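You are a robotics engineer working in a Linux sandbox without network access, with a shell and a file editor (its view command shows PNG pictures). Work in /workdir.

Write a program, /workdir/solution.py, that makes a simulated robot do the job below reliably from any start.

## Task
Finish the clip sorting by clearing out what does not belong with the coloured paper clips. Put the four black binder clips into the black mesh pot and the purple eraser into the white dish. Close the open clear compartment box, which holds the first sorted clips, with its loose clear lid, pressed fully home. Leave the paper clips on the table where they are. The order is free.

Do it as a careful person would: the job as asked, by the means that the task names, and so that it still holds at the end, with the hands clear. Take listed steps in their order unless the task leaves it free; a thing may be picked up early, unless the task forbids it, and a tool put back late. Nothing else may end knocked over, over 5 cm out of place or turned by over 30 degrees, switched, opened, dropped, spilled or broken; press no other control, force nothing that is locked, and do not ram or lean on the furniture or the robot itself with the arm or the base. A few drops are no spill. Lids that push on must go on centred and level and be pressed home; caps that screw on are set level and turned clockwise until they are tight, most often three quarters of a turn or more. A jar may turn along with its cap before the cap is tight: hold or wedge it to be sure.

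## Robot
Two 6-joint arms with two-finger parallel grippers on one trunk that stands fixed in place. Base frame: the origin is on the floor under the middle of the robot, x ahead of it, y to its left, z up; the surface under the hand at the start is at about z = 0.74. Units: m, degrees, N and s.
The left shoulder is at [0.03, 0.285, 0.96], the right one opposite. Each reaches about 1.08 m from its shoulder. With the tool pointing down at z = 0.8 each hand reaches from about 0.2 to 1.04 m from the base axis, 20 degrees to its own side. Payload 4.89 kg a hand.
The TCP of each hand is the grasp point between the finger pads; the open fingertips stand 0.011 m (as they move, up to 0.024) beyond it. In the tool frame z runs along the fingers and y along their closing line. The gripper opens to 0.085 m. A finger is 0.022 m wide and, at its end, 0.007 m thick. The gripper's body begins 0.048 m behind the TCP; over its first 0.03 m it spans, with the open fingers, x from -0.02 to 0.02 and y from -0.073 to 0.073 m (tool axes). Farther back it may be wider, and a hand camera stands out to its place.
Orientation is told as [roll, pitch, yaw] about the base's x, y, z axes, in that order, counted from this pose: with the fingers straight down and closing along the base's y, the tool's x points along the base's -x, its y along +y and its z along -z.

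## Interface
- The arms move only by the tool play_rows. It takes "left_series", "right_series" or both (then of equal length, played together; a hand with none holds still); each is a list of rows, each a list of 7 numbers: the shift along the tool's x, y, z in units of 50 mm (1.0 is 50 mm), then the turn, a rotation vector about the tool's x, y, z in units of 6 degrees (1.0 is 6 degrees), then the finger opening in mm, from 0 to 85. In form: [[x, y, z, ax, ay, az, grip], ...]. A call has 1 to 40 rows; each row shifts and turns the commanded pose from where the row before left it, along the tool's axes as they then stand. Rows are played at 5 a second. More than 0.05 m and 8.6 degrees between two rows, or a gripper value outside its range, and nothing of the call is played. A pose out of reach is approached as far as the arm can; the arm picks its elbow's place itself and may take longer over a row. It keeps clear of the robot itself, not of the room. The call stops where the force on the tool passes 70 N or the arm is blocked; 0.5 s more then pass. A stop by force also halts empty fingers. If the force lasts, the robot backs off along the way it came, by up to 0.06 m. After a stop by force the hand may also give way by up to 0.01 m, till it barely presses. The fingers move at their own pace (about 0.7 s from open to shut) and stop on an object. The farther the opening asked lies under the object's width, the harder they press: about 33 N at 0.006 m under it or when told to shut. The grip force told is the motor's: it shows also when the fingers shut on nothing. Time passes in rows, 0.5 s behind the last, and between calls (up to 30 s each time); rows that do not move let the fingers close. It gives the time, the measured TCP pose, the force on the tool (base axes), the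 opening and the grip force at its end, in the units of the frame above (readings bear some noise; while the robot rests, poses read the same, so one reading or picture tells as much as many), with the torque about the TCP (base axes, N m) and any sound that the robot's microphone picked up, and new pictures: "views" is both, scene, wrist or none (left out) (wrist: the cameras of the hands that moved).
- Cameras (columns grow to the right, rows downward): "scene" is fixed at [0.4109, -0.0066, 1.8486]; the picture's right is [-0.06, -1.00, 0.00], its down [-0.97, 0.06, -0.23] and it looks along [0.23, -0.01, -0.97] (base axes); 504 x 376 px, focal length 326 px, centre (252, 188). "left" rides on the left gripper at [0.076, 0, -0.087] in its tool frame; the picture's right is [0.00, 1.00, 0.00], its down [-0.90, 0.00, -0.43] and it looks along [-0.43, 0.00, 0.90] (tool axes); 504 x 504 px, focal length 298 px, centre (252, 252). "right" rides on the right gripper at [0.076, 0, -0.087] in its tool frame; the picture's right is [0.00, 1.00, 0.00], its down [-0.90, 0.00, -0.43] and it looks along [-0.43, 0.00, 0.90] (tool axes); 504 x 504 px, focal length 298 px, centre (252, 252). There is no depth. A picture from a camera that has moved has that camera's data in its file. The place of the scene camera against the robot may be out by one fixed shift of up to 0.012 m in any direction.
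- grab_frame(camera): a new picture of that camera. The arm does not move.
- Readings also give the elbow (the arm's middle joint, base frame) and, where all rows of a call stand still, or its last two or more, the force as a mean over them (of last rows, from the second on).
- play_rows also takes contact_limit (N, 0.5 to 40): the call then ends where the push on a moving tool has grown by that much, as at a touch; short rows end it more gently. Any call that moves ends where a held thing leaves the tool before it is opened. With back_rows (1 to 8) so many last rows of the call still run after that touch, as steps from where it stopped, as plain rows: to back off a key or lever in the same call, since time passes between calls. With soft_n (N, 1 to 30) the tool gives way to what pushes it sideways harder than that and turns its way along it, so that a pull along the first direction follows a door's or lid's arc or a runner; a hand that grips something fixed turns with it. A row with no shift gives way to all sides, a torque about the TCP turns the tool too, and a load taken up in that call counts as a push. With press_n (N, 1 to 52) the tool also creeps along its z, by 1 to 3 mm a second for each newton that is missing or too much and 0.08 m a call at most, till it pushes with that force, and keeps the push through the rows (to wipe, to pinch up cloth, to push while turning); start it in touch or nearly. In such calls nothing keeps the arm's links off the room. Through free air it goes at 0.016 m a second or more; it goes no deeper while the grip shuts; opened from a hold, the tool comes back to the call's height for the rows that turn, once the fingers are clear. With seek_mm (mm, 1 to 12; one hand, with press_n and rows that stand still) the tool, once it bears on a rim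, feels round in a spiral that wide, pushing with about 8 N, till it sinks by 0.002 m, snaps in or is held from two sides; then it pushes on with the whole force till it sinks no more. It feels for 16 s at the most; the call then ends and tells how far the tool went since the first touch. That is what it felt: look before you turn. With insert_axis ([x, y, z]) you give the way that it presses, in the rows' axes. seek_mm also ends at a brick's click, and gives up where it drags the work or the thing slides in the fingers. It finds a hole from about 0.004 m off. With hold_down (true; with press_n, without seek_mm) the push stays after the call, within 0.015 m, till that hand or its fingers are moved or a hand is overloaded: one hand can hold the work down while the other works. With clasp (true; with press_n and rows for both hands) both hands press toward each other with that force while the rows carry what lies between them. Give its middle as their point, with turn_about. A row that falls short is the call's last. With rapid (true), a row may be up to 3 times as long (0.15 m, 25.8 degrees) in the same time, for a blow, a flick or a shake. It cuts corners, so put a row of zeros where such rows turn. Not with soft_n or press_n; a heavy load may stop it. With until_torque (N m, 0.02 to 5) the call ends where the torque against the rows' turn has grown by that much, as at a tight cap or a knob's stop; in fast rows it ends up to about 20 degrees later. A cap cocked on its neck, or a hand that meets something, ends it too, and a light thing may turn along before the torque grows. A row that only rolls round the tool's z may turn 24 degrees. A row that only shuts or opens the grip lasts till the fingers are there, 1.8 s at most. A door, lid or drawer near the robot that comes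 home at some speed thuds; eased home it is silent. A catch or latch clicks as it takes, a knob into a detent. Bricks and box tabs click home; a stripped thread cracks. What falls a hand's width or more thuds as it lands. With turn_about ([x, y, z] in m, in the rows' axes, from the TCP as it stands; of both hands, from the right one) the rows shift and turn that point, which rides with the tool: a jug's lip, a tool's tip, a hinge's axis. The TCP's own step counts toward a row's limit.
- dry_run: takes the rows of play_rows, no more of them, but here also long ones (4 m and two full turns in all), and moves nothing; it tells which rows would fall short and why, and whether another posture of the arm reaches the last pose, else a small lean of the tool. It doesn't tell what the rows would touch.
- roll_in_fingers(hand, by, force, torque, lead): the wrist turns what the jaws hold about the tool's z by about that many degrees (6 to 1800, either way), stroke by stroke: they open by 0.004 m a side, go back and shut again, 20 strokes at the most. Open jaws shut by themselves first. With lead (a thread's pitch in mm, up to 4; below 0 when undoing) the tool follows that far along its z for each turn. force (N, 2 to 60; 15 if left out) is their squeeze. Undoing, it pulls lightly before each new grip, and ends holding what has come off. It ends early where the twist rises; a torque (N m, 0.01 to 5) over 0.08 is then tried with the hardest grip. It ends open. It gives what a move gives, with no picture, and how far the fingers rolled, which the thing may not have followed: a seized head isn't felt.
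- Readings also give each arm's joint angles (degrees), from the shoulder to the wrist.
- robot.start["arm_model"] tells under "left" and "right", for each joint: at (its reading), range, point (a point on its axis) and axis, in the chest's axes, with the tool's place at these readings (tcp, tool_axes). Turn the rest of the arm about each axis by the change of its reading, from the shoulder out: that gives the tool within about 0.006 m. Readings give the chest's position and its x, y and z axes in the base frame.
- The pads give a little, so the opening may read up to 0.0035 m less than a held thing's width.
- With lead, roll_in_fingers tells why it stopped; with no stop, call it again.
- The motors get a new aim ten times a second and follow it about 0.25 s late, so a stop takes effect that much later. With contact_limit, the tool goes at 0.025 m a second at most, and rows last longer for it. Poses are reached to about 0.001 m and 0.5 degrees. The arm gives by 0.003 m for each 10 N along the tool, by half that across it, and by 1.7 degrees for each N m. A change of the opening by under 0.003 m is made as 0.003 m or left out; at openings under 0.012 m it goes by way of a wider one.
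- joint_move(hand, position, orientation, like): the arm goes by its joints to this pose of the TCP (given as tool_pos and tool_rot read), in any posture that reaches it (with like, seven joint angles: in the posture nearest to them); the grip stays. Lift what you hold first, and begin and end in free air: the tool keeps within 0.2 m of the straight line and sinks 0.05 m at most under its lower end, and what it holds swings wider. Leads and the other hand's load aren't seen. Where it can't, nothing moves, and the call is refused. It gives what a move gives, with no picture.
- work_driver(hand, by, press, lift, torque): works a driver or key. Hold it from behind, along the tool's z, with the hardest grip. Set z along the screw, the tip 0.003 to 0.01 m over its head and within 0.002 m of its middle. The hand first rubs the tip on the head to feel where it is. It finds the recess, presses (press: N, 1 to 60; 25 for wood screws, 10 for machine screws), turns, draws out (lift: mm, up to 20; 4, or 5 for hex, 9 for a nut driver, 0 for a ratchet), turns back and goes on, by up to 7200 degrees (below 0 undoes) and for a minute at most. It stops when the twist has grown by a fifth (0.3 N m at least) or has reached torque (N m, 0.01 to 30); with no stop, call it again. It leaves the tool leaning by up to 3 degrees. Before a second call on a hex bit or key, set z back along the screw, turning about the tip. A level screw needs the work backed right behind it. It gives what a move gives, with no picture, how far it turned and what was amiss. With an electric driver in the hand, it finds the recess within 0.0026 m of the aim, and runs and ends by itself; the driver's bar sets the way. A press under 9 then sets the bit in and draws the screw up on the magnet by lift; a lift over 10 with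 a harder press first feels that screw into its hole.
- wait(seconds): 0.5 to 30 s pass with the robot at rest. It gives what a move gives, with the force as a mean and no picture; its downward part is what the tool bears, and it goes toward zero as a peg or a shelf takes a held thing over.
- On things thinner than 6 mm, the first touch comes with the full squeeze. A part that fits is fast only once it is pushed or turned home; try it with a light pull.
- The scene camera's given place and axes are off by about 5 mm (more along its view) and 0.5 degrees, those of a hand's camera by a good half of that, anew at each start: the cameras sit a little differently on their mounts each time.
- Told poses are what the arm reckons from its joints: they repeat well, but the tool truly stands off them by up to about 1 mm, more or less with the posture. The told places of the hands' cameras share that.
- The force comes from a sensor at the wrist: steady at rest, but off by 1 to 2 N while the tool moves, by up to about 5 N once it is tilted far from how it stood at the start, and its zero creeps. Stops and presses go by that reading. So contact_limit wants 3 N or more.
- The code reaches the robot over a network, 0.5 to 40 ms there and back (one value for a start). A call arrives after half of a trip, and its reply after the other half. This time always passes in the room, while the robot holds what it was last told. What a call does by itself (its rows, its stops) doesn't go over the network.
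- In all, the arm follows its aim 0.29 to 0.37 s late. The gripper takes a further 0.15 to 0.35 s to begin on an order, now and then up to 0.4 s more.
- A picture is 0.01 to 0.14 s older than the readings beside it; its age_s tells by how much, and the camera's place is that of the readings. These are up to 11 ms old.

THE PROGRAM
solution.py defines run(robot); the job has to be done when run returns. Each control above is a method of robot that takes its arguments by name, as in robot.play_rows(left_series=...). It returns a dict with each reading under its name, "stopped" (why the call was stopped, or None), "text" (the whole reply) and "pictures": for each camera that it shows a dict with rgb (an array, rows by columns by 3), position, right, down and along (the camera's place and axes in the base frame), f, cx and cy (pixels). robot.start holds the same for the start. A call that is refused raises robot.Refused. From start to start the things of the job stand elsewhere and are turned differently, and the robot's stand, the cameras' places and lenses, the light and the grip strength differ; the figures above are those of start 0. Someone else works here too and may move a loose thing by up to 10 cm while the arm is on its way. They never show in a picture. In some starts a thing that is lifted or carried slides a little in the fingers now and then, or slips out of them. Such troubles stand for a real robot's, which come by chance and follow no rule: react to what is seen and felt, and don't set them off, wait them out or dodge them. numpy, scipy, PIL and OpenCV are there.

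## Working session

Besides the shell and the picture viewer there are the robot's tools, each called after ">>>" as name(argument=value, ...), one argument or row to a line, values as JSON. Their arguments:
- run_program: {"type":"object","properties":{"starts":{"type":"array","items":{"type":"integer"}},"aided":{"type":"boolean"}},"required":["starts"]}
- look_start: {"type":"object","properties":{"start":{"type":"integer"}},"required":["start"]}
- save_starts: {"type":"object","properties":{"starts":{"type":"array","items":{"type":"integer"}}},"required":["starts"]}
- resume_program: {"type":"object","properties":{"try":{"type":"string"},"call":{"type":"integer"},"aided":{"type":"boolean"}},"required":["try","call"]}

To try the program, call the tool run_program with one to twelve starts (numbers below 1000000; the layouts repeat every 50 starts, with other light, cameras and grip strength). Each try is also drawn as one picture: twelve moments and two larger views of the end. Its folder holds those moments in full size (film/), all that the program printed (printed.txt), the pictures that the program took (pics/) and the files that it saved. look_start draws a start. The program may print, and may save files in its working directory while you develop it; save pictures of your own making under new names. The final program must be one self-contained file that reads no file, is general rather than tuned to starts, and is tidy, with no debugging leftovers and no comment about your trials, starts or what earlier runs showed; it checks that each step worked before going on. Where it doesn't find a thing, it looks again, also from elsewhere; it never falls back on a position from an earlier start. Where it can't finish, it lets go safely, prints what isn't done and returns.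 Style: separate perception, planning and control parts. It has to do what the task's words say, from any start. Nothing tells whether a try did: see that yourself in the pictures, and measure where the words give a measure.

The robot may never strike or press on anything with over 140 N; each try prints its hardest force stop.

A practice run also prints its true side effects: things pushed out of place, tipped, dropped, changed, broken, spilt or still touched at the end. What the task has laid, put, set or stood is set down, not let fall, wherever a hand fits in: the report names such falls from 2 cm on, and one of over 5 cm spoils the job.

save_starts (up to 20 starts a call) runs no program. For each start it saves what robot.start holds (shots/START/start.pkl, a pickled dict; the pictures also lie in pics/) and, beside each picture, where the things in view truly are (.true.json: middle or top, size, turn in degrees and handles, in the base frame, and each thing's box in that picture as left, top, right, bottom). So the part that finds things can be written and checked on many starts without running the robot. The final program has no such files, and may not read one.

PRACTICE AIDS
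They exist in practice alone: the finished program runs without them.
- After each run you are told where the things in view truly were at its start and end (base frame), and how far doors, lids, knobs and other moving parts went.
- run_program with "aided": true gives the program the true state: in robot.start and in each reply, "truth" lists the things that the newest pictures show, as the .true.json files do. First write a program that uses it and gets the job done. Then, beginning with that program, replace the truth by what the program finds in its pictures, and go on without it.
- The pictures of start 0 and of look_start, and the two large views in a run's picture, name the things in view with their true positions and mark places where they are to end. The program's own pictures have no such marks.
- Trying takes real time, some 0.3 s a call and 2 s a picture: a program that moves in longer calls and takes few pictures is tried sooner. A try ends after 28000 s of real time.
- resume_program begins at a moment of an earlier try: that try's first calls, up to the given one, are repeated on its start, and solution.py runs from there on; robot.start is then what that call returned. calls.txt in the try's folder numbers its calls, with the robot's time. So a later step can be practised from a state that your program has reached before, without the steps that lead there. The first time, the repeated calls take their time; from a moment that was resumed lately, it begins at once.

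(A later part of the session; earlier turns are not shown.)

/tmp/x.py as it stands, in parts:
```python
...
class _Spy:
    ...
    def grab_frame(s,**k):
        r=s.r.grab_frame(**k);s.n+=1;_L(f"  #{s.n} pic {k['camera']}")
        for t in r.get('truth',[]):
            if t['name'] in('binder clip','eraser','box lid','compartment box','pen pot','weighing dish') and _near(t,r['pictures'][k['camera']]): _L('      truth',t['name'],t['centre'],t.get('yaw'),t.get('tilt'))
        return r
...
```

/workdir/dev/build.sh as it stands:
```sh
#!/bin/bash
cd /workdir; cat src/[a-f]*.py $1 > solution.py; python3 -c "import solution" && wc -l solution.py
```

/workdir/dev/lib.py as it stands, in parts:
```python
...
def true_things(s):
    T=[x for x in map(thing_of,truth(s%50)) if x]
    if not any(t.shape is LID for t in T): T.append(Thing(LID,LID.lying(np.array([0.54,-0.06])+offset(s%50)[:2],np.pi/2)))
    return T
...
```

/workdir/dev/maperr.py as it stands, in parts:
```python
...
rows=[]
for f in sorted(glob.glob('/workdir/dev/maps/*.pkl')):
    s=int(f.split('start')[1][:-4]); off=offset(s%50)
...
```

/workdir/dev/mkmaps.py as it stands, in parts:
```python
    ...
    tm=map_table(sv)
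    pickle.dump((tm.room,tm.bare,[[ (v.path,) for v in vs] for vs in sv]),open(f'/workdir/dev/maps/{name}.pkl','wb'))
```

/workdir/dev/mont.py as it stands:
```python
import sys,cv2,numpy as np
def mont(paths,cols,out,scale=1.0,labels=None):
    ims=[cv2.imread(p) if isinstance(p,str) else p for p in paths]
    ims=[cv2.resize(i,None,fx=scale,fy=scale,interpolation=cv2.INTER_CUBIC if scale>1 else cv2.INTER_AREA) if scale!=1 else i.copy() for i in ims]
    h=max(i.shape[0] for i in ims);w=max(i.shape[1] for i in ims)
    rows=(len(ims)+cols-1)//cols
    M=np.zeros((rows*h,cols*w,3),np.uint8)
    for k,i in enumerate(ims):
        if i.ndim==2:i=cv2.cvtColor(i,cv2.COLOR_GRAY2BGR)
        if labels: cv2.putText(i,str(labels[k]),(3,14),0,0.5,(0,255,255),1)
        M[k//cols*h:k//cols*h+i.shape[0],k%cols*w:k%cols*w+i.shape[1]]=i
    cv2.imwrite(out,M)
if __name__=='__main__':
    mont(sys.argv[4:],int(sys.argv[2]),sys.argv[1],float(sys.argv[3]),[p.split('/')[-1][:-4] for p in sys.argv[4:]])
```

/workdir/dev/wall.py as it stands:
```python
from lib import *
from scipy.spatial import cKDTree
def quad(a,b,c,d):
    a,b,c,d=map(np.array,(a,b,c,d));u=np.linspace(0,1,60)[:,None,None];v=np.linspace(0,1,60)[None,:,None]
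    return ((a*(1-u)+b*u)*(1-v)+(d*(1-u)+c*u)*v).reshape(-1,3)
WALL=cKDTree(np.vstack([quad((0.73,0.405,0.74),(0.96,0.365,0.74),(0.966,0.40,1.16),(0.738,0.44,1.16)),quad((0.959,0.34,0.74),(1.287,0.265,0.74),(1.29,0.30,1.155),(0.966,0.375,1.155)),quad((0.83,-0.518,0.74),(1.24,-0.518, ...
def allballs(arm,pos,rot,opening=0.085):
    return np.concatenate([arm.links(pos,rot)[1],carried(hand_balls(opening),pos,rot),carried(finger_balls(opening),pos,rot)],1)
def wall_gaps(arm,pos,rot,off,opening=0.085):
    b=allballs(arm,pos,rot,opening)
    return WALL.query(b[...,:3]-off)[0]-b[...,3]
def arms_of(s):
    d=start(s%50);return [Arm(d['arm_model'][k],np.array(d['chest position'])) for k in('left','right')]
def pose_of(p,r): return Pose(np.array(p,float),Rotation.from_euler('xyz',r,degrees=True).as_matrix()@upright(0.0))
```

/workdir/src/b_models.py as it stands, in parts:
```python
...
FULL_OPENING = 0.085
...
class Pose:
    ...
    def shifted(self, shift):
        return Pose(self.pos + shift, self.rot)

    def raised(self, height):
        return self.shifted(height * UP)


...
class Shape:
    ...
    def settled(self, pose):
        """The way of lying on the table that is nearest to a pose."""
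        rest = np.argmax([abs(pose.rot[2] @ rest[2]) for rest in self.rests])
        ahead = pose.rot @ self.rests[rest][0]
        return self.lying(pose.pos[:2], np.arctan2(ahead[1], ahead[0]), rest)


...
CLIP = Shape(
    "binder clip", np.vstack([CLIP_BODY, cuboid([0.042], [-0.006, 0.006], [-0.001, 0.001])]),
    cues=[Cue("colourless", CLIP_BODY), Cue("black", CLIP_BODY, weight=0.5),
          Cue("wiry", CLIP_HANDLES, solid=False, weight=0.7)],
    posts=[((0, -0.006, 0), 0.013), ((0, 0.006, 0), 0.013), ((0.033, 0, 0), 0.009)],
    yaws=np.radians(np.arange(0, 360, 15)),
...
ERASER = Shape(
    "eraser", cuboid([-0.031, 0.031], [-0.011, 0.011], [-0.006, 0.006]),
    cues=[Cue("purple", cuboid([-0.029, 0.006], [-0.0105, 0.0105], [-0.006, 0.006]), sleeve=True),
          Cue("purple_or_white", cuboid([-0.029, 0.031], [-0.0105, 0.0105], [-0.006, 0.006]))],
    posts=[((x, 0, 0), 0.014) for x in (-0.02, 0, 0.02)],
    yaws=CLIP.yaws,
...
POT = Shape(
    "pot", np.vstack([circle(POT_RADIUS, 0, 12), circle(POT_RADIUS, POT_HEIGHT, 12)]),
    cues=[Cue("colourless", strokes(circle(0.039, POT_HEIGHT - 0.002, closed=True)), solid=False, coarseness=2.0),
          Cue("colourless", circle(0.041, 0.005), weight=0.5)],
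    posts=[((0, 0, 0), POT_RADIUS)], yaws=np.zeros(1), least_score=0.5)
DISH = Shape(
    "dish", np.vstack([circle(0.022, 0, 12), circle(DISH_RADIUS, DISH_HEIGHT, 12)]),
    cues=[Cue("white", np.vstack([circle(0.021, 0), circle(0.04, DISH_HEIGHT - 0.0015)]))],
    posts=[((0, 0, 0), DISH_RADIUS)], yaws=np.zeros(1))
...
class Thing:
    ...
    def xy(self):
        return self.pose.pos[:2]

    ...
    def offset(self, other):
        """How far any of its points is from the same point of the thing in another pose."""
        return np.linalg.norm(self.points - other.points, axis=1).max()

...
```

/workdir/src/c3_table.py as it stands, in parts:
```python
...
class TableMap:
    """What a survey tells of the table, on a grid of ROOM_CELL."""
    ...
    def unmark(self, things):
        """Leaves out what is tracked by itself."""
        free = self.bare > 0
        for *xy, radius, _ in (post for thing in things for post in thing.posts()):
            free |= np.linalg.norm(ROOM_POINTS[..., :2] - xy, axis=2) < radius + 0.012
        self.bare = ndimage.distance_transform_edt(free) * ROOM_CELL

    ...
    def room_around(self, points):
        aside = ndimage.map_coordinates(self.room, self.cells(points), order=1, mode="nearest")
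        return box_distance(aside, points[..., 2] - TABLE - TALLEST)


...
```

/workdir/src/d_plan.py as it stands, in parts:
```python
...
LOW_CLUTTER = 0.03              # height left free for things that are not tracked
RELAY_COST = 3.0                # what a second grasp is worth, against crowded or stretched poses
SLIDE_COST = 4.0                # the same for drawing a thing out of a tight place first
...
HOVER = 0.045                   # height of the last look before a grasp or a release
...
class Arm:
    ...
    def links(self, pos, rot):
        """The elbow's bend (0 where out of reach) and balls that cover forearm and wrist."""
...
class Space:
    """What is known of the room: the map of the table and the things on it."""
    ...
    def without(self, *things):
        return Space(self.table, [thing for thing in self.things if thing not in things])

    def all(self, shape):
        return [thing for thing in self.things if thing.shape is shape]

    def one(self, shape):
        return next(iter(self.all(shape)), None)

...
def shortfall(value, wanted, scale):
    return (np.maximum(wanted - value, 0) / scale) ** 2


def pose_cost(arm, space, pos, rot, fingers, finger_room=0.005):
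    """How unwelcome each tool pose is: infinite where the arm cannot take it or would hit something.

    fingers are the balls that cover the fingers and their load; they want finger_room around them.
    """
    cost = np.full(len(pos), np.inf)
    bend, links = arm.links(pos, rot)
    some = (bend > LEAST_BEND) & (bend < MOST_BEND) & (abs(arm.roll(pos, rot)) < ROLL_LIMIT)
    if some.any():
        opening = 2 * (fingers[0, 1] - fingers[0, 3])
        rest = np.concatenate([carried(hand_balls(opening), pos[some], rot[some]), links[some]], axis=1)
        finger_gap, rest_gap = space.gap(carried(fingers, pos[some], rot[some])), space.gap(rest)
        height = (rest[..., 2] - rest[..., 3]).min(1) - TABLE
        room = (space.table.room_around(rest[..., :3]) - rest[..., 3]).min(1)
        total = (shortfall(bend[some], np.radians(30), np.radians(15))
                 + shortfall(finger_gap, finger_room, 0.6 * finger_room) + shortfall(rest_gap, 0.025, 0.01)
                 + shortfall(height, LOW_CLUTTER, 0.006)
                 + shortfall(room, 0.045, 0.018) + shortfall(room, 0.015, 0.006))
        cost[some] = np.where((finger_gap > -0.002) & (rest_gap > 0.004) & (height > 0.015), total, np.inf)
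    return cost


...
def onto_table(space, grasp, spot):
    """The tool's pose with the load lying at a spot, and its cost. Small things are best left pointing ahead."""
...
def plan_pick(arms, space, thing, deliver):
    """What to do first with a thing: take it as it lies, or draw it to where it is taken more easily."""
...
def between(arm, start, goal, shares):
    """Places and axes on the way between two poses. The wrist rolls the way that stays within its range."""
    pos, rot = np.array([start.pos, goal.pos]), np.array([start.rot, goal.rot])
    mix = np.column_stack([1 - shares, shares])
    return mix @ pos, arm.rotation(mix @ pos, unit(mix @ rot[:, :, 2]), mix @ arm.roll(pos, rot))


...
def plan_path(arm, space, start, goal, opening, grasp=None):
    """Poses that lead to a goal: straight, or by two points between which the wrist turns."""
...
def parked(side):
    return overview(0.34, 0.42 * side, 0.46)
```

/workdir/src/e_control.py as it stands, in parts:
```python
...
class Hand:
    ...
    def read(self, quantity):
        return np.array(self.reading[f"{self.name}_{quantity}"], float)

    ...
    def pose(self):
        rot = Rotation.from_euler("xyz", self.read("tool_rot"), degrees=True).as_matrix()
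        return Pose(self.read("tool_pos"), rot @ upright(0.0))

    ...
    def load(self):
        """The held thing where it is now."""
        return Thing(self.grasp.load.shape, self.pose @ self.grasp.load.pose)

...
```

```bash
cd /workdir/dev && cat > clear.py <<'E'
import sys,pickle,glob,time
import lib
from wall import *
src=open('/workdir/src/d_plan.py').read()
OLD="+ shortfall(room, 0.045, 0.018) + shortfall(room, 0.015, 0.006))"
variant=sys.argv[1]
if variant!='now':
    assert OLD in src
    src=src.replace(OLD,"+ "+variant+")")
exec(src)
def gap_on(arm,keys,off,opening):
    pos,rot=map(np.concatenate,zip(*(between(arm,a,b,np.linspace(0,1,12)) for a,b in zip(keys,keys[1:]))))
    return wall_gaps(arm,pos,rot,off,opening).min()
def simulate(f,rng=None):
    s=int(f.split('start')[1][:-4]); off=offset(s%50)
    room,bare,_=pickle.load(open(f,'rb')); tm=TableMap(room,bare)
    things=true_things(s); tm.unmark(things)
    arms=arms_of(s); sp=Space(tm,things)
    at={a:parked(a.side) for a in arms}
    out=[];worst=1;relays=slides=fails=0
    def go(arm,goal,opening,grasp=None):
        keys=[at[arm]]+plan_path(arm,sp,at[arm],goal,opening,grasp); at[arm]=goal
        return gap_on(arm,keys,off,opening)
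    def dip(arm,goal,opening): return gap_on(arm,[at[arm],goal],off,opening)
    for shape,target,deliver in((CLIP,POT,into_pot),(ERASER,DISH,into_dish)):
        for thing in sorted(sp.all(shape),key=sp.one(target).distance):
            txt='';g=1
            for _ in range(5):
                plan=plan_pick(arms,sp,thing,deliver)
                if plan.grasp is None: txt+='NONE';fails+=1;break
                gr=plan.grasp;arm=gr.arm
                for o in arms:
                    if o is not arm and at[o].pos[2]<1.15: g=min(g,go(o,parked(o.side),FULL_OPENING))
                g=min(g,go(arm,gr.pose.raised(HOVER),FULL_OPENING),dip(arm,gr.pose,gr.opening))
                txt+=('L' if arm.side>0 else 'R')+'%.0f'%plan.cost
                if plan.slide is not None:
                    g=min(g,gap_on(arm,[gr.pose,gr.pose.shifted(plan.slide)],off,0.0)); at[arm]=at[arm].shifted(plan.slide)
                    thing.pose=thing.pose.shifted(plan.slide);txt+='~';slides+=1;continue
                sp.things.remove(thing)
                goal=(deliver(sp,gr) if plan.relay_spot is None else onto_table(sp,gr,plan.relay_spot))[0]
                g=min(g,go(arm,goal.raised(HOVER),gr.width,gr),dip(arm,goal,gr.opening))
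                if plan.relay_spot is None: break
                thing=Thing(shape,shape.settled(goal@gr.load.pose));sp.things.append(thing);txt+='>';relays+=1
            out.append(txt+(' W%.0f'%(g*1000) if g<0.04 else ''));worst=min(worst,g)
    return worst,relays,slides,fails,' | '.join(out)
res=[]
for f in sorted(glob.glob('/workdir/dev/maps/*.pkl')):
    r=simulate(f);res.append(r[:4]);print(f.split('/')[-1][:-4],'%.0f'%(r[0]*1000),r[4],flush=True)
res=np.array(res);print('SUM gaps',(np.sort(res[:,0])[:12]*1000).round(),'relays,slides,fails',res[:,1:].sum(0))
E
(OMP_NUM_THREADS=1 python3 clear.py now > /tmp/c_now.txt 2>&1 & OMP_NUM_THREADS=1 python3 clear.py "shortfall(room, 0.05, 0.018) + shortfall(room, 0.035, 0.006)" > /tmp/c_b.txt 2>&1; wait); paste -d'\n' /tmp/c_now.txt /tmp/c_b.txt | grep -E "W|SUM|NONE|Error|~"
```

```text
028_start151 27 R0 | L0 | R0 | L0 W27 | R0
028_start170 66 R0 | R0 | R0 | R0 | L7~R2
028_start170 80 R0 | R0 | R0 | R0 | L7~R2
028_start176 61 R0 | R0 | R0 | R0 | L8~R3
028_start176 61 R0 | R0 | R0 | R0 | L8~R3
028_start177 70 R0 | R0 | R0 | L0 | L7~R2
028_start177 70 R0 | R0 | R0 | L0 | L7~R2
031_start165 36 R0 | R0 | R0 | L0 | R0 W36
035_start211 34 L0 | L0 | R0 | L0 | R6 W34
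035_start220 66 R0 | R0 | R0 | R0 | L7~R2
035_start220 80 R0 | R0 | R0 | R0 | L7~R2
037_start42 24 R0 | R0 | R0 | L4 W24 | R4
037_start42 49 R0 | R0 | R0 | L5~L0 | R4
037_start44 30 L0 | L0 | R0 | L0 W30 | L2
037_start44 30 L0 | L0 | R0 | L1 W30 | L2
037_start45 45 R0 | R0 | R0 | L1 | L13~L7>R0
037_start45 45 R0 | R0 | R0 | L1 | L14~L7>R0
037_start48 0 L0 | L0 | R0 | L2 W0 | R1
SUM gaps [ 0. 24. 27. 30. 34. 36. 43. 43. 45. 45. 49. 49.] relays,slides,fails [11.  5.  0.]
SUM gaps [30. 43. 44. 45. 45. 46. 49. 49. 49. 50. 51. 52.] relays,slides,fails [11.  6.  0.]
```

```bash
cd /workdir/dev && paste -d'\n' /tmp/c_now.txt /tmp/c_b.txt | paste - - | awk -F'\t' '{a=$1;b=$2; sub(/^[^ ]+ [^ ]+ /,"",a); sub(/^[^ ]+ [^ ]+ /,"",b); if(a!=b) print $1 "\n" $2}'
```

```text
028_start123 49 L0 | R0 | R0 | L0 | L5>R2
028_start123 49 L0 | R0 | R0 | L1 | L5>R2
028_start151 27 R0 | L0 | R0 | L0 W27 | R0
028_start151 43 R0 | L0 | R0 | L0 | R0
029_start155 49 R0 | R0 | R0 | L3 | R1
029_start155 71 R0 | R0 | R0 | L4 | R1
029_start161 52 L0 | L0 | R0 | L0 | R1
029_start161 52 L0 | L0 | R0 | L1 | R1
029_start162 71 L0 | L0 | L0 | R0 | R0
029_start162 62 L0 | L0 | L0 | R1 | R0
031_start165 36 R0 | R0 | R0 | L0 | R0 W36
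031_start165 46 R0 | R0 | R0 | L0 | R0
031_start169 73 L0 | R0 | R0 | L0 | R0
031_start169 73 L0 | R0 | R0 | L1 | R0
035_start211 34 L0 | L0 | R0 | L0 | R6 W34
035_start211 52 L0 | L0 | R0 | L1 | R20
037_start42 24 R0 | R0 | R0 | L4 W24 | R4
037_start42 49 R0 | R0 | R0 | L5~L0 | R4
037_start44 30 L0 | L0 | R0 | L0 W30 | L2
037_start44 30 L0 | L0 | R0 | L1 W30 | L2
037_start45 45 R0 | R0 | R0 | L1 | L13~L7>R0
037_start45 45 R0 | R0 | R0 | L1 | L14~L7>R0
037_start48 0 L0 | L0 | R0 | L2 W0 | R1
037_start48 59 L0 | L0 | R0 | L4 | R1
037_start49 51 L0 | L0 | R0 | L0 | R1
037_start49 51 L0 | L0 | R0 | L1 | R1
SUM gaps [ 0. 24. 27. 30. 34. 36. 43. 43. 45. 45. 49. 49.] relays,slides,fails [11.  5.  0.]
SUM gaps [30. 43. 44. 45. 45. 46. 49. 49. 49. 50. 51. 52.] relays,slides,fails [11.  6.  0.]
```

```bash
cd /workdir/dev && cat > c211.py <<'E'
import sys,pickle,glob,time
from wall import *
src0=open('/workdir/src/d_plan.py').read()
OLD="+ shortfall(room, 0.045, 0.018) + shortfall(room, 0.015, 0.006))"
np.set_printoptions(precision=3,suppress=True,linewidth=200)
for variant in ("shortfall(room, 0.045, 0.018) + shortfall(room, 0.015, 0.006)","shortfall(room, 0.05, 0.018) + shortfall(room, 0.03, 0.006)","shortfall(room, 0.05, 0.018) + shortfall(room, 0.035, 0.006)"):
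  exec(src0.replace(OLD,"+ "+variant+")")); print(variant)
  for name in ('035_start211','029_start161','037_start48','029_start155','037_start42','028_start151'):
    s=int(name.split('start')[1]); off=offset(s%50)
    room,bare,_=pickle.load(open(f'maps/{name}.pkl','rb')); tm=TableMap(room,bare)
    things=true_things(s); tm.unmark(things); arms=arms_of(s); sp=Space(tm,things)
    if s%50==11: th,deliver=sp.one(ERASER),into_dish; sp=sp.without(*sp.all(CLIP))
    else: th,deliver=max(sp.all(CLIP),key=lambda c:c.xy[1]),into_pot
    p=plan_pick(arms,sp,th,deliver); g=p.grasp
    txt=f'  {name} cost {p.cost:.1f} grasp {g.cost:.1f} side {g.arm.side} axis {g.pose.rot[:,2]} w {g.width} slide {p.slide} relay {p.relay_spot} gap %.3f'%wall_gaps(g.arm,g.pose.pos[None],g.pose.rot[None],off).min()
    if deliver is into_dish:
        goal,c=deliver(sp.without(th),g); e=Thing(ERASER,goal@g.load.pose)
        b=allballs(g.arm,goal.pos[None],goal.rot[None],g.width)[0]; r=tm.room_around(b[None,:,:3])[0]-b[:,3]
        txt+=f'\n     dish {sp.one(DISH).xy} goal axis {goal.rot[:,2]} eraser z {e.pose.pos[2]:.4f} slope {np.degrees(np.arcsin(e.pose.rot[2,0])):.0f} room {r.min():.3f} ball {r.argmin()} {b[r.argmin()]} wall %.3f'%wall_gaps(g.arm,goal.pos[None],goal.rot[None],off,g.width).min()
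    print(txt)
E
python3 c211.py
```

```text
shortfall(room, 0.045, 0.018) + shortfall(room, 0.015, 0.006)
  035_start211 cost 6.0 grasp 1.4 side -1.0 axis [ 0.332 -0.083 -0.94 ] w 0.062 slide None relay None gap 0.165
     dish [ 1.043 -0.238] goal axis [ 0.462  0.191 -0.866] eraser z 0.7721 slope -0 room -0.010 ball 18 [ 1.032 -0.205  0.777  0.004] wall 0.034
  029_start161 cost 0.7 grasp 0.4 side -1.0 axis [ 0.083  0.332 -0.94 ] w 0.022 slide None relay None gap 0.224
     dish [ 1.043 -0.238] goal axis [ 0.408  0.109 -0.906] eraser z 0.7655 slope -5 room 0.052 ball 3 [ 0.849 -0.412  0.965  0.05 ] wall 0.054
  037_start48 cost 2.0 grasp 2.0 side 1.0 axis [ 0.054 -0.069 -0.996] w 0.032 slide None relay None gap 0.000
  029_start155 cost 3.1 grasp 3.1 side 1.0 axis [-0.218  0.362 -0.906] w 0.032 slide None relay None gap 0.049
  037_start42 cost 4.2 grasp 4.2 side 1.0 axis [ 0.328 -0.266 -0.906] w 0.032 slide None relay None gap 0.024
  028_start151 cost 0.0 grasp 0.0 side 1.0 axis [ 0.081 -0.031 -0.996] w 0.032 slide None relay None gap 0.027
shortfall(room, 0.05, 0.018) + shortfall(room, 0.03, 0.006)
  035_start211 cost 15.4 grasp 2.0 side -1.0 axis [ 0.485 -0.121 -0.866] w 0.062 slide None relay None gap 0.164
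     dish [ 1.043 -0.238] goal axis [ 0.701  0.092 -0.707] eraser z 0.7766 slope -0 room -0.016 ball 18 [ 1.038 -0.203  0.78   0.004] wall 0.065
  029_start161 cost 0.7 grasp 0.4 side -1.0 axis [ 0.083  0.332 -0.94 ] w 0.022 slide None relay None gap 0.224
     dish [ 1.043 -0.238] goal axis [ 0.408  0.109 -0.906] eraser z 0.7655 slope -5 room 0.052 ball 3 [ 0.849 -0.412  0.965  0.05 ] wall 0.054
  037_start48 cost 3.3 grasp 3.3 side 1.0 axis [-0.435  0.557 -0.707] w 0.032 slide None relay None gap 0.059
  029_start155 cost 4.3 grasp 4.3 side 1.0 axis [-0.083  0.443 -0.893] w 0.032 slide None relay None gap 0.071
  037_start42 cost 4.8 grasp 0.5 side 1.0 axis [ 0.227  0.393 -0.891] w 0.0 slide [-0.07  0.    0.  ] relay None gap 0.077
  028_start151 cost 0.1 grasp 0.1 side 1.0 axis [ 0.162 -0.062 -0.985] w 0.032 slide None relay None gap 0.043
shortfall(room, 0.05, 0.018) + shortfall(room, 0.035, 0.006)
  035_start211 cost 20.2 grasp 1.7 side -1.0 axis [ 0.41  -0.102 -0.906] w 0.062 slide None relay None gap 0.164
     dish [ 1.043 -0.238] goal axis [ 0.759  0.1   -0.643] eraser z 0.7765 slope -0 room -0.016 ball 18 [ 1.039 -0.203  0.781  0.004] wall 0.067
  029_start161 cost 0.7 grasp 0.4 side -1.0 axis [ 0.083  0.332 -0.94 ] w 0.022 slide None relay None gap 0.224
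     dish [ 1.043 -0.238] goal axis [ 0.408  0.109 -0.906] eraser z 0.7655 slope -5 room 0.052 ball 3 [ 0.849 -0.412  0.965  0.05 ] wall 0.054
  037_start48 cost 3.5 grasp 3.5 side 1.0 axis [-0.435  0.557 -0.707] w 0.032 slide None relay None gap 0.059
  029_start155 cost 4.3 grasp 4.3 side 1.0 axis [-0.083  0.443 -0.893] w 0.032 slide None relay None gap 0.071
  037_start42 cost 4.8 grasp 0.5 side 1.0 axis [ 0.227  0.393 -0.891] w 0.0 slide [-0.07  0.    0.  ] relay None gap 0.077
  028_start151 cost 0.1 grasp 0.1 side 1.0 axis [ 0.162 -0.062 -0.985] w 0.032 slide None relay None gap 0.043
```

```bash
cd /workdir && python3 - <<'E'
p='src/d_plan.py'
s=open(p).read()
old="""        room = (space.table.room_around(rest[..., :3]) - rest[..., 3]).min(1)
"""
new="""        margins = np.repeat([0, LINK_MARGIN], [rest.shape[1] - links.shape[1], links.shape[1]])
        room = (space.table.room_around(rest[..., :3]) - rest[..., 3] - margins).min(1)
"""
assert old in s
s=s.replace(old,new)
old="""RELAY_COST = 3.0 """
new="""LINK_MARGIN = 0.015             # more room for the arm's links than for the hand, since their touch is not felt
RELAY_COST = 3.0 """
assert s.count(old)==1
s=s.replace(old,new)
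open(p,'w').write(s)
E
cd dev && OMP_NUM_THREADS=1 python3 clear.py now > /tmp/c_c.txt 2>&1; paste -d'\n' /tmp/c_now.txt /tmp/c_c.txt | paste - - | awk -F'\t' '{a=$1;b=$2; sub(/^[^ ]+ [^ ]+ /,"",a); sub(/^[^ ]+ [^ ]+ /,"",b); if(a!=b) print $1 "\n" $2}'; grep W /tmp/c_c.txt
```

```text
028_start123 49 L0 | R0 | R0 | L0 | L5>R2
028_start123 80 L0 | R0 | R0 | L1 | L5>R2
028_start151 27 R0 | L0 | R0 | L0 W27 | R0
028_start151 43 R0 | L0 | R0 | L0 | R0
028_start152 52 R0 | R0 | R0 | L1 | L7>R2
028_start152 72 R0 | R0 | R0 | L1 | L8>R3
028_start176 61 R0 | R0 | R0 | R0 | L8~R3
028_start176 71 R0 | R0 | R0 | R0 | L9~R3
028_start177 70 R0 | R0 | R0 | L0 | L7~R2
028_start177 94 R0 | R0 | R0 | R0 | L7~R2
029_start154 70 R0 | R0 | R0 | L0 | R1
029_start154 72 R0 | R0 | R0 | L1 | R1
029_start155 49 R0 | R0 | R0 | L3 | R1
029_start155 84 R0 | R0 | R0 | L5 | R1
029_start156 82 L0 | L0 | L0 | R0 | R1
029_start156 54 L0 | L0 | L0 | L0 | R1
029_start159 55 R0 | R0 | R0 | L0 | L4>R1
029_start159 55 R0 | R0 | R0 | L0 | L5>R1
029_start161 52 L0 | L0 | R0 | L0 | R1
029_start161 61 L0 | L0 | R0 | L1 | R1
029_start162 71 L0 | L0 | L0 | R0 | R0
029_start162 84 L0 | L0 | L0 | L2 | R0
031_start156 82 L0 | L0 | L0 | R0 | R1
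031_start156 67 L0 | L0 | L0 | L1 | R1
031_start165 36 R0 | R0 | R0 | L0 | R0 W36
031_start165 50 R0 | R0 | R0 | L1 | R0
031_start169 73 L0 | R0 | R0 | L0 | R0
031_start169 75 L0 | R0 | R0 | L1 | R0
031_start200 61 R0 | L0 | L0 | L1 | L7>R0
031_start200 68 R0 | L0 | L0 | L1 | L8>R0
035_start204 64 R0 | R0 | R0 | L0 | R1
035_start204 72 R0 | R0 | R0 | L1 | R1
035_start205 71 R0 | R0 | R0 | L4 | R1
035_start205 84 R0 | R0 | R0 | L5 | R1
035_start211 34 L0 | L0 | R0 | L0 | R6 W34
035_start211 61 L0 | L0 | R0 | L1 | R6
035_start219 72 L0 | R0 | R0 | L0 | R0
035_start219 73 L0 | R0 | R0 | L1 | R0
036_start37 49 L0 | R0 | R0 | L2 | R1
036_start37 55 L0 | R0 | R0 | R2 | R1
037_start40 54 L0 | R0 | L0 | L0 | L0
037_start40 83 L0 | R0 | L0 | L1 | L0
037_start42 24 R0 | R0 | R0 | L4 W24 | R4
037_start42 58 R0 | R0 | R0 | L5~L1 | R4
037_start44 30 L0 | L0 | R0 | L0 W30 | L2
037_start44 46 L0 | L0 | R0 | L1 | L2
037_start45 45 R0 | R0 | R0 | L1 | L13~L7>R0
037_start45 45 R0 | R0 | R0 | L1 | L15~L7~R2
037_start46 60 L0 | R0 | R0 | L0 | L5>R0
037_start46 62 L0 | R0 | R0 | L0 | L6>R0
037_start48 0 L0 | L0 | R0 | L2 W0 | R1
037_start48 44 L0 | L0 | R0 | L4 | R1
037_start49 51 L0 | L0 | R0 | L0 | R1
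037_start49 68 L0 | L0 | R0 | L1 | R1
SUM gaps [ 0. 24. 27. 30. 34. 36. 43. 43. 45. 45. 49. 49.] relays,slides,fails [11.  5.  0.]
SUM gaps [43. 43. 44. 45. 46. 50. 54. 55. 55. 58. 60. 61.] relays,slides,fails [10.  7.  0.]
```

```bash
cd /workdir && python3 - <<'E'
import glob,json
from PIL import Image, ImageDraw
js=sorted(glob.glob('/workdir/runs/037_start42/pics/*.json'))
low=[]
for j in js:
    d=json.load(open(j))
    if d['position'][2]<1.02: low.append(j); print(j.split('/')[-1][:-5], d['position'],end='; ')
E
echo; cat runs/037_start42/calls.txt | sed -n 100,215p | awk '{printf "%s %s %s; ", $1,$2,substr($4,1,4)}'
```

```text
051_left [0.5899, 0.066, 0.8922]; 058_left [0.5901, 0.0657, 0.8917]; 061_left [0.5397, 0.2253, 0.8913]; 079_right [0.7135, 0.0488, 0.8983]; 085_right [0.713, 0.0488, 0.8983]; 087_right [0.5898, -0.282, 0.9698]; 091_right [0.5903, -0.2815, 0.9227]; 095_right [0.5897, -0.2822, 0.9694]; 099_left [0.797, -0.0328, 0.897]; 106_left [0.7988, -0.0317, 0.8984]; 149_right [0.5993, -0.1724, 1.013]; 151_right [0.6218, -0.14, 0.9586]; 153_right [0.6217, -0.1396, 0.8966]; 159_right [0.6208, -0.1399, 0.8965]; 161_right [0.4788, -0.2756, 0.9703]; 164_right [0.4789, -0.2756, 0.9237]; 169_right [0.4787, -0.2755, 0.9701]; 171_right [0.8609, -0.1338, 0.8761]; 176_right [0.8576, -0.1344, 0.8756]; 179_right [0.4691, -0.256, 0.9813]; 182_right [0.4701, -0.2552, 0.9233]; 186_right [0.4702, -0.2553, 0.9805]; 190_left [0.831, 0.2138, 0.8695]; 235_left [0.9138, 0.2914, 0.9064]; 240_left [0.9142, 0.2887, 0.9054]; 242_left [0.5392, -0.1478, 0.9781]; 246_left [0.5402, -0.1498, 0.9241]; 250_left [0.541, -0.1497, 0.9779]; 254_right [0.8572, 0.0802, 0.8403]; 259_right [0.8575, 0.0789, 0.8398]; 261_right [0.9418, -0.1972, 0.85]; 268_right [0.9425, -0.1969, 0.8521]; 
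100 231.2 play; 101 231.2 grab; 102 238.7 play; 103 238.8 grab; 104 242.6 play; 105 242.7 grab; 106 246.2 play; 107 247.7 play; 108 247.7 grab; 109 249.6 play; 110 249.6 grab; 111 252.5 play; 112 252.5 grab; 113 254.4 play; 114 254.4 grab; 115 255.9 play; 116 255.9 grab; 117 260.4 play; 118 260.4 grab; 119 267.9 play; 120 267.9 grab; 121 271.8 play; 122 271.9 grab; 123 300.4 play; 124 300.4 grab; 125 305.4 play; 126 305.4 grab; 127 309.9 play; 128 310.0 grab; 129 311.4 play; 130 314.6 play; 131 316.9 play; 132 318.8 play; 133 318.8 grab; 134 323.3 play; 135 323.3 grab; 136 324.4 play; 137 328.1 play; 138 328.1 grab; 139 330.6 play; 140 332.5 play; 141 334.1 play; 142 334.2 grab; 143 339.4 play; 144 339.4 grab; 145 340.9 play; 146 344.1 play; 147 346.2 play; 148 348.1 play; 149 348.1 grab; 150 354.4 play; 151 354.4 grab; 152 355.6 play; 153 359.9 play; 154 359.9 grab; 155 361.6 play; 156 363.9 play; 157 365.7 play; 158 365.8 grab; 159 371.0 play; 160 376.7 play; 161 376.7 grab; 162 378.9 play; 163 380.4 play; 164 384.6 play; 165 386.1 play; 166 389.9 play; 167 395.0 play; 168 395.0 grab; 169 396.9 play; 170 397.0 grab; 171 399.4 play; 172 399.5 grab; 173 401.3 play; 174 401.4 grab; 175 402.6 play; 176 402.7 grab; 177 407.2 play; 178 407.2 grab; 179 414.7 play; 180 414.7 grab; 181 418.6 play; 182 418.6 grab; 183 421.7 play; 184 423.2 play; 185 423.2 grab; 186 425.1 play; 187 425.1 grab; 188 427.6 play; 189 427.6 grab; 190 429.5 play; 191 429.5 grab; 192 430.8 play; 193 430.9 grab; 194 435.3 play; 195 435.4 grab; 196 442.8 play; 197 442.9 grab; 198 446.8 play; 199 446.8 grab; 200 478.9 play; 201 486.4 play; 202 486.4 grab; 203 487.8 play; 204 491.3 play; 205 492.7 play; 206 494.6 play; 207 494.6 grab; 208 503.0 play; 209 503.0 grab; 210 504.1 play; 211 508.1 play; 212 508.2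 grab; 213 509.9 play; 214 511.9 play; 215 513.8 play; 
```

```bash
cd /workdir && cat > solution.py <<'E'
def run(robot):
    s = robot.start
    print(s["text"][:900])
    r = robot.grab_frame(camera="left")
    print([t for t in r["truth"] if "binder" in t["name"]])
    robot.grab_frame(camera="scene")
    r = robot.wait(seconds=1)
    print(r["left_contact_force"], r["left_moment"])
E
cat dev/x_slide.py | head -50; cat dev/slides.py | head -30
```

```text
_init=Job.__init__
def _init2(s,r):
    _init(s,r);s.setbacks[LID]=s.setbacks[CLIP]=99
Job.__init__=_init2
MOST_SEARCHES=1
SLIDE_COST=-3.0
_dc=Job.draw_clear;_n=[0]
def _dc2(s,hand,thing,plan):
    global SLIDE_COST
    _dc(s,hand,thing,plan);_n[0]+=1;_L('SLID to',_T(thing))
    if _n[0]>=2: SLIDE_COST=4.0
Job.draw_clear=_dc2
_w0=Job.work
def _w1(s):
    _w0(s)
    if s.eraser_in_dish: s.surveys=99
    return False
Job.work=_w1
# true movement of held things in the tool frame between looks
import sys,re,ast,glob,numpy as np
from wall import *
from looks import parse_thing
rows=[]
for run in sorted(sum([glob.glob(f'runs/{a}*') for a in sys.argv[1:]],[])):
    tr=[];prev=None;slip='slipped' in open(run+'/log.txt').read()
    for l in open(run+'/log.txt'):
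        m=re.match(r"  #(\d+) t(\S+) (\w) rows\d+ (?:\{.*?\})? (\[.*?\]) (\[.*?\]) w(\S+)",l)
        if m: tool=pose_of(ast.literal_eval(m[4]),ast.literal_eval(m[5]))
        if l.startswith('plan_pick') or l.startswith('SETBACK'): prev=None
        m=re.match(r"  #(\d+) pic",l)
        if m: tr=[];call=m[1]
        m=re.match(r"      truth (\D+) (\[.*?\]) (\S+) (\S+)",l)
        if m: tr.append((m[1],np.array(ast.literal_eval(m[2])),float(m[3]),m[4]))
        if l.startswith('find_in_hand'):
            t=parse_thing(l[13:]);cand=[x for x in tr if t.shape.name in x[0]]
            if not cand: continue
            x=min(cand,key=lambda x:np.linalg.norm(x[1]-t.pose.pos));p=tool.inverse().apply(x[1])*1000
            if prev is not None: rows.append((np.linalg.norm(p-prev),run[5:],call,t.shape.name,(p-prev).round(1),slip))
            prev=p
for r in sorted(rows,key=lambda r:-r[0])[:12]: print('%.1f'%r[0],*r[1:])
print(len(rows),'median',np.median([r[0] for r in rows]).round(1))
```

>>> resume_program(
  try="037_start42",
  call=164,
  aided=true,
)

```text
start 42: the program ran to its end; ended at 386 s after 3 calls; force stops 0; side effects: none; picture: runs/047_start42/film.png
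truly, at the start (base frame, m): compartment box middle [0.54, 0.153, 0.75], turned -90.0 degrees; binder clip middle [0.951, -0.066, 0.748], turned -52.0 degrees; pen pot middle [0.541, -0.214, 0.789], turned 105.0 degrees; binder clip middle [0.822, 0.053, 0.748], turned -17.0 degrees; binder clip middle [0.895, 0.301, 0.748], turned 51.0 degrees; binder clip middle [0.637, 0.094, 0.748], turned 60.0 degrees; eraser middle [0.883, 0.207, 0.746], turned 83.0 degrees; weighing dish middle [1.067, -0.162, 0.752], turned 166.0 degrees; box lid middle [0.59, -0.01, 0.743], turned -90.0 degrees; paper clip middle [0.553, 0.18, 0.743], turned -90.0 degrees; paper clip middle [0.527, 0.18, 0.743], turned -90.0 degrees; power key middle [0.768, -0.195, 0.757], slid to -0.0 (shut 0.0, open 0.002); tare key middle [0.768, -0.275, 0.757], slid to -0.0 (shut 0.0, open 0.002); paper clip middle [0.553, 0.119, 0.743], turned -90.0 degrees; paper clip middle [0.527, 0.119, 0.743], turned -90.0 degrees; counting scale middle [0.81, -0.235, 0.751], turned -90.0 degrees
truly, at the end (base frame, m): compartment box middle [0.545, 0.148, 0.75], turned -89.0 degrees; binder clip middle [0.55, -0.209, 0.764], turned -56.0 degrees; pen pot middle [0.54, -0.216, 0.789], turned 104.0 degrees; binder clip middle [0.534, -0.205, 0.758], turned -49.0 degrees; binder clip middle [0.96, 0.26, 0.748], turned 39.0 degrees; binder clip middle [0.539, -0.209, 0.752], turned 32.0 degrees; eraser middle [0.883, 0.207, 0.746], turned 83.0 degrees; weighing dish middle [1.067, -0.162, 0.752], turned 166.0 degrees; outer white lead middle [0.918, 0.455, 0.743]; inner white lead middle [0.908, 0.477, 0.743]; artificial grass plant middle [1.211, 0.187, 0.82], turned -90.0 degrees; blue-edged board middle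 [1.187, 0.375, 0.948], turned to 0.0 degrees (shut 4.0, open -50.0); box lid middle [0.545, 0.145, 0.76], turned -89.0 degrees; wide cable flap middle [1.336, 0.184, 0.732], turned to -0.0 degrees (shut 0.0, open 100.0)
truly, parts that move: power key slides from 0 (shut) to 2 (open) mm: -0 at the start, -0 to -0 on the way, -0 at the end; tare key slides from 0 (shut) to 2 (open) mm: -0 at the start, -0 to -0 on the way, -0 at the end; blue-edged board turns from 4 (shut) to -50 (open) degrees: 0 at the start, 0 to 0 on the way, 0 at the end; wide cable flap turns from 0 (shut) to 100 (open) degrees: -0 at the start, -0 to -0 on the way, -0 at the end
time_s: 384.6
left_tool_pos: [0.9075, 0.2899, 0.7734]
left_tool_rot: [0.0, -26.8, 44.8]
left_contact_force: [-0.3, 1.3, -1.1]
left_moment: [-0.14, -0.07, -0.03]
left_gripper_width: 0.0
left_gripper_force: 29.5
left_joint angles: [5.3, 59.3, 0.0, 64.6, 141.8, 110.2, 46.9]
left_elbow: [0.4229, 0.379, 1.177]
right_tool_pos: [0.3398, -0.4203, 1.1997]
right_tool_rot: [-0.2, 0.1, 0.1]
right_contact_force: [0.7, 0.0, -0.1]
right_moment: [0.02, 0.09, -0.02]
right_gripper_width: 0.0848
right_gripper_force: 0.0
right_joint angles: [-28.4, -32.2, 0.0, 104.1, 71.9, 90.2, -28.6]
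right_elbow: [-0.136, -0.3059, 1.3199]
left joints allow a turn about the tool's z of: [220.0, -120.0]
chest position: [0.0001, 0.0001, 0.96]
chest axes: [[1.0, 0.0, 0.0], [0.0, 1.0, 0.0], [0.0, 0.0, 1.0]]
[{'name': 'binder clip', 'centre': [0.55, -0.209, 0.764], 'size': [0.032, 0.053, 0.017], 'yaw': -56.0, 'tilt': 31, 'foot_top_z': [0.741, 0.787]}, {'name': 'binder clip', 'centre': [0.534, -0.205, 0.758], 'size': [0.032, 0.053, 0.017], 'yaw': -49.0, 'tilt': 19, 'foot_top_z': [0.744, 0.772]}, {'name': 'binder clip', 'centre': [0.96, 0.26, 0.748], 'size': [0.032, 0.053, 0.017], 'yaw': 39.0, 'tilt': 0, 'foot_top_z': [0.74, 0.757]}, {'name': 'binder clip', 'centre': [0.539, -0.209, 0.752], 'size': [0.032, 0.053, 0.017], 'yaw': 32.0, 'tilt': 0, 'foot_top_z': [0.744, 0.761]}]
[-0.4, 1.2, -1.1] [-0.13, -0.09, -0.03]
```

>>> resume_program(
  try="037_start42",
  call=163,
  aided=true,
)

```text
start 42: the program ran to its end; ended at 382 s after 3 calls; force stops 0; side effects: none; picture: runs/048_start42/film.png
truly, at the start (base frame, m): compartment box middle [0.54, 0.153, 0.75], turned -90.0 degrees; binder clip middle [0.951, -0.066, 0.748], turned -52.0 degrees; pen pot middle [0.541, -0.214, 0.789], turned 105.0 degrees; binder clip middle [0.822, 0.053, 0.748], turned -17.0 degrees; binder clip middle [0.895, 0.301, 0.748], turned 51.0 degrees; binder clip middle [0.637, 0.094, 0.748], turned 60.0 degrees; eraser middle [0.883, 0.207, 0.746], turned 83.0 degrees; weighing dish middle [1.067, -0.162, 0.752], turned 166.0 degrees; box lid middle [0.59, -0.01, 0.743], turned -90.0 degrees; paper clip middle [0.553, 0.18, 0.743], turned -90.0 degrees; paper clip middle [0.527, 0.18, 0.743], turned -90.0 degrees; power key middle [0.768, -0.195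, 0.757], slid to -0.0 (shut 0.0, open 0.002); tare key middle [0.768, -0.275, 0.757], slid to -0.0 (shut 0.0, open 0.002); paper clip middle [0.553, 0.119, 0.743], turned -90.0 degrees; paper clip middle [0.527, 0.119, 0.743], turned -90.0 degrees; counting scale middle [0.81, -0.235, 0.751], turned -90.0 degrees
truly, at the end (base frame, m): compartment box middle [0.545, 0.148, 0.75], turned -89.0 degrees; binder clip middle [0.55, -0.209, 0.764], turned -56.0 degrees; pen pot middle [0.54, -0.216, 0.789], turned 104.0 degrees; binder clip middle [0.534, -0.205, 0.758], turned -49.0 degrees; binder clip middle [0.96, 0.26, 0.748], turned 39.0 degrees; binder clip middle [0.539, -0.209, 0.752], turned 32.0 degrees; eraser middle [0.883, 0.207, 0.746], turned 83.0 degrees; weighing dish middle [1.067, -0.162, 0.752], turned 166.0 degrees; outer white lead middle [0.918, 0.455, 0.743]; inner white lead middle [0.908, 0.477, 0.743]; artificial grass plant middle [1.211, 0.187, 0.82], turned -90.0 degrees; blue-edged board middle [1.187, 0.375, 0.948], turned to 0.0 degrees (shut 4.0, open -50.0); box lid middle [0.545, 0.145, 0.76], turned -89.0 degrees; long cardboard screen middle [1.325, 0.498, 0.95], turned -90.0 degrees; wide cable flap middle [1.336, 0.184, 0.732], turned to -0.0 degrees (shut 0.0, open 100.0)
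truly, parts that move: power key slides from 0 (shut) to 2 (open) mm: -0 at the start, -0 to -0 on the way, -0 at the end; tare key slides from 0 (shut) to 2 (open) mm: -0 at the start, -0 to -0 on the way, -0 at the end; blue-edged board turns from 4 (shut) to -50 (open) degrees: 0 at the start, 0 to 0 on the way, 0 at the end; wide cable flap turns from 0 (shut) to 100 (open) degrees: -0 at the start, -0 to -0 on the way, -0 at the end
time_s: 380.4
left_tool_pos: [0.9073, 0.2899, 0.7957]
left_tool_rot: [0.0, -26.8, 44.8]
left_contact_force: [-0.2, 1.4, -1.4]
left_moment: [-0.13, -0.11, -0.05]
left_gripper_width: 0.0
left_gripper_force: 29.5
left_joint angles: [5.3, 57.5, 0.0, 64.5, 139.9, 110.2, 46.9]
left_elbow: [0.4159, 0.38, 1.189]
right_tool_pos: [0.3398, -0.4203, 1.1997]
right_tool_rot: [-0.2, 0.1, 0.1]
right_contact_force: [0.6, 0.5, -0.1]
right_moment: [-0.07, 0.08, -0.02]
right_gripper_width: 0.0848
right_gripper_force: 0.0
right_joint angles: [-28.4, -32.2, 0.0, 104.1, 71.9, 90.2, -28.6]
right_elbow: [-0.136, -0.3059, 1.3199]
left joints allow a turn about the tool's z of: [220.0, -120.0]
chest position: [0.0001, 0.0001, 0.96]
chest axes: [[1.0, 0.0, 0.0], [0.0, 1.0, 0.0], [0.0, 0.0, 1.0]]
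[{'name': 'binder clip', 'centre': [0.55, -0.209, 0.764], 'size': [0.032, 0.053, 0.017], 'yaw': -56.0, 'tilt': 31, 'foot_top_z': [0.741, 0.787]}, {'name': 'binder clip', 'centre': [0.534, -0.205, 0.758], 'size': [0.032, 0.053, 0.017], 'yaw': -49.0, 'tilt': 19, 'foot_top_z': [0.744, 0.772]}, {'name': 'binder clip', 'centre': [0.96, 0.26, 0.748], 'size': [0.032, 0.053, 0.017], 'yaw': 39.0, 'tilt': 0, 'foot_top_z': [0.74, 0.757]}, {'name': 'binder clip', 'centre': [0.539, -0.209, 0.752], 'size': [0.032, 0.053, 0.017], 'yaw': 32.0, 'tilt': 0, 'foot_top_z': [0.744, 0.761]}]
[-0.2, 1.2, -1.4] [-0.1, -0.11, -0.04]
```

```bash
cd /workdir && python3 - <<'E'
from PIL import Image
import glob
fs=['/workdir/runs/037_start42/pics/190_left.png']+[f for f in sorted(glob.glob('/workdir/runs/048_start42/pics/*left.png'))][-1:]+[f for f in sorted(glob.glob('/workdir/runs/047_start42/pics/*left.png'))][-1:]
print(fs)
W=Image.new('RGB',(504*3,504))
for i,f in enumerate(fs): W.paste(Image.open(f),(504*i,0))
W.save('/workdir/dev/b48.png')
E
```

```text
['/workdir/runs/037_start42/pics/190_left.png', '/workdir/runs/048_start42/pics/194_left.png', '/workdir/runs/047_start42/pics/195_left.png']
```

View /workdir/dev/b48.png

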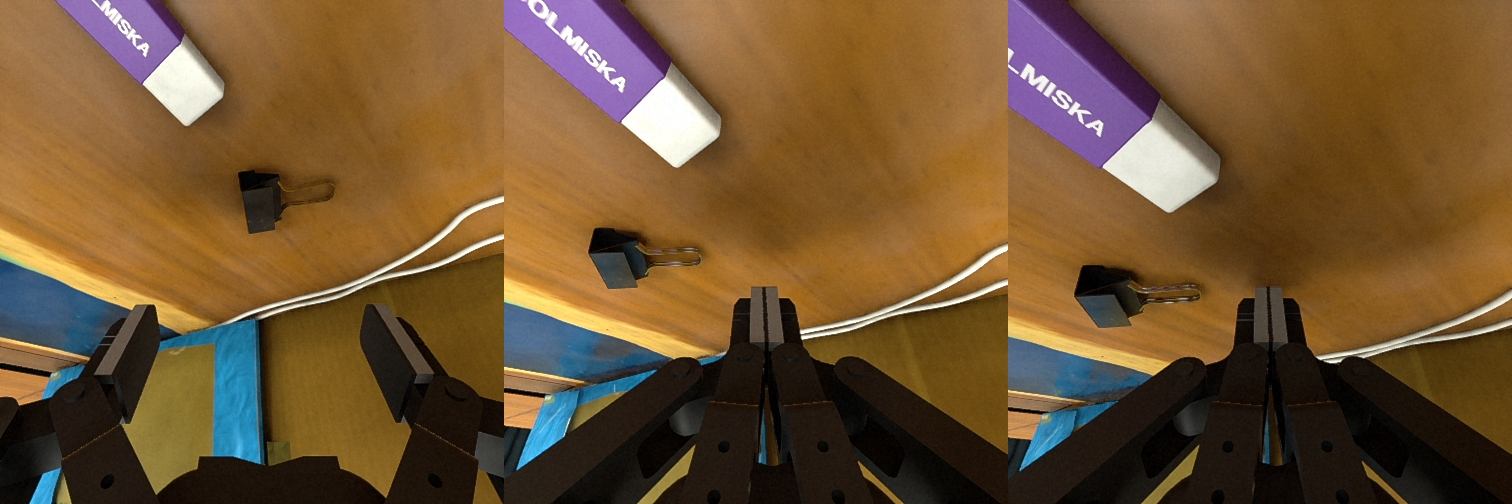

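```bash
cd /workdir && dev/build.sh && awk 'length>120' solution.py | wc -l && diff dev/final_v1.py solution.py; cp solution.py dev/final_v2.py; md5sum solution.py
```

```text
1736 solution.py
0
768a769
> LINK_MARGIN = 0.015             # more room for the arm's links than for the hand, since their touch is not felt
885c886,887
<         room = (space.table.room_around(rest[..., :3]) - rest[..., 3]).min(1)
---
>         margins = np.repeat([0, LINK_MARGIN], [rest.shape[1] - links.shape[1], links.shape[1]])
>         room = (space.table.room_around(rest[..., :3]) - rest[..., 3] - margins).min(1)
a14f54da75e56fee932eb2b5a24bda8a  solution.py
```

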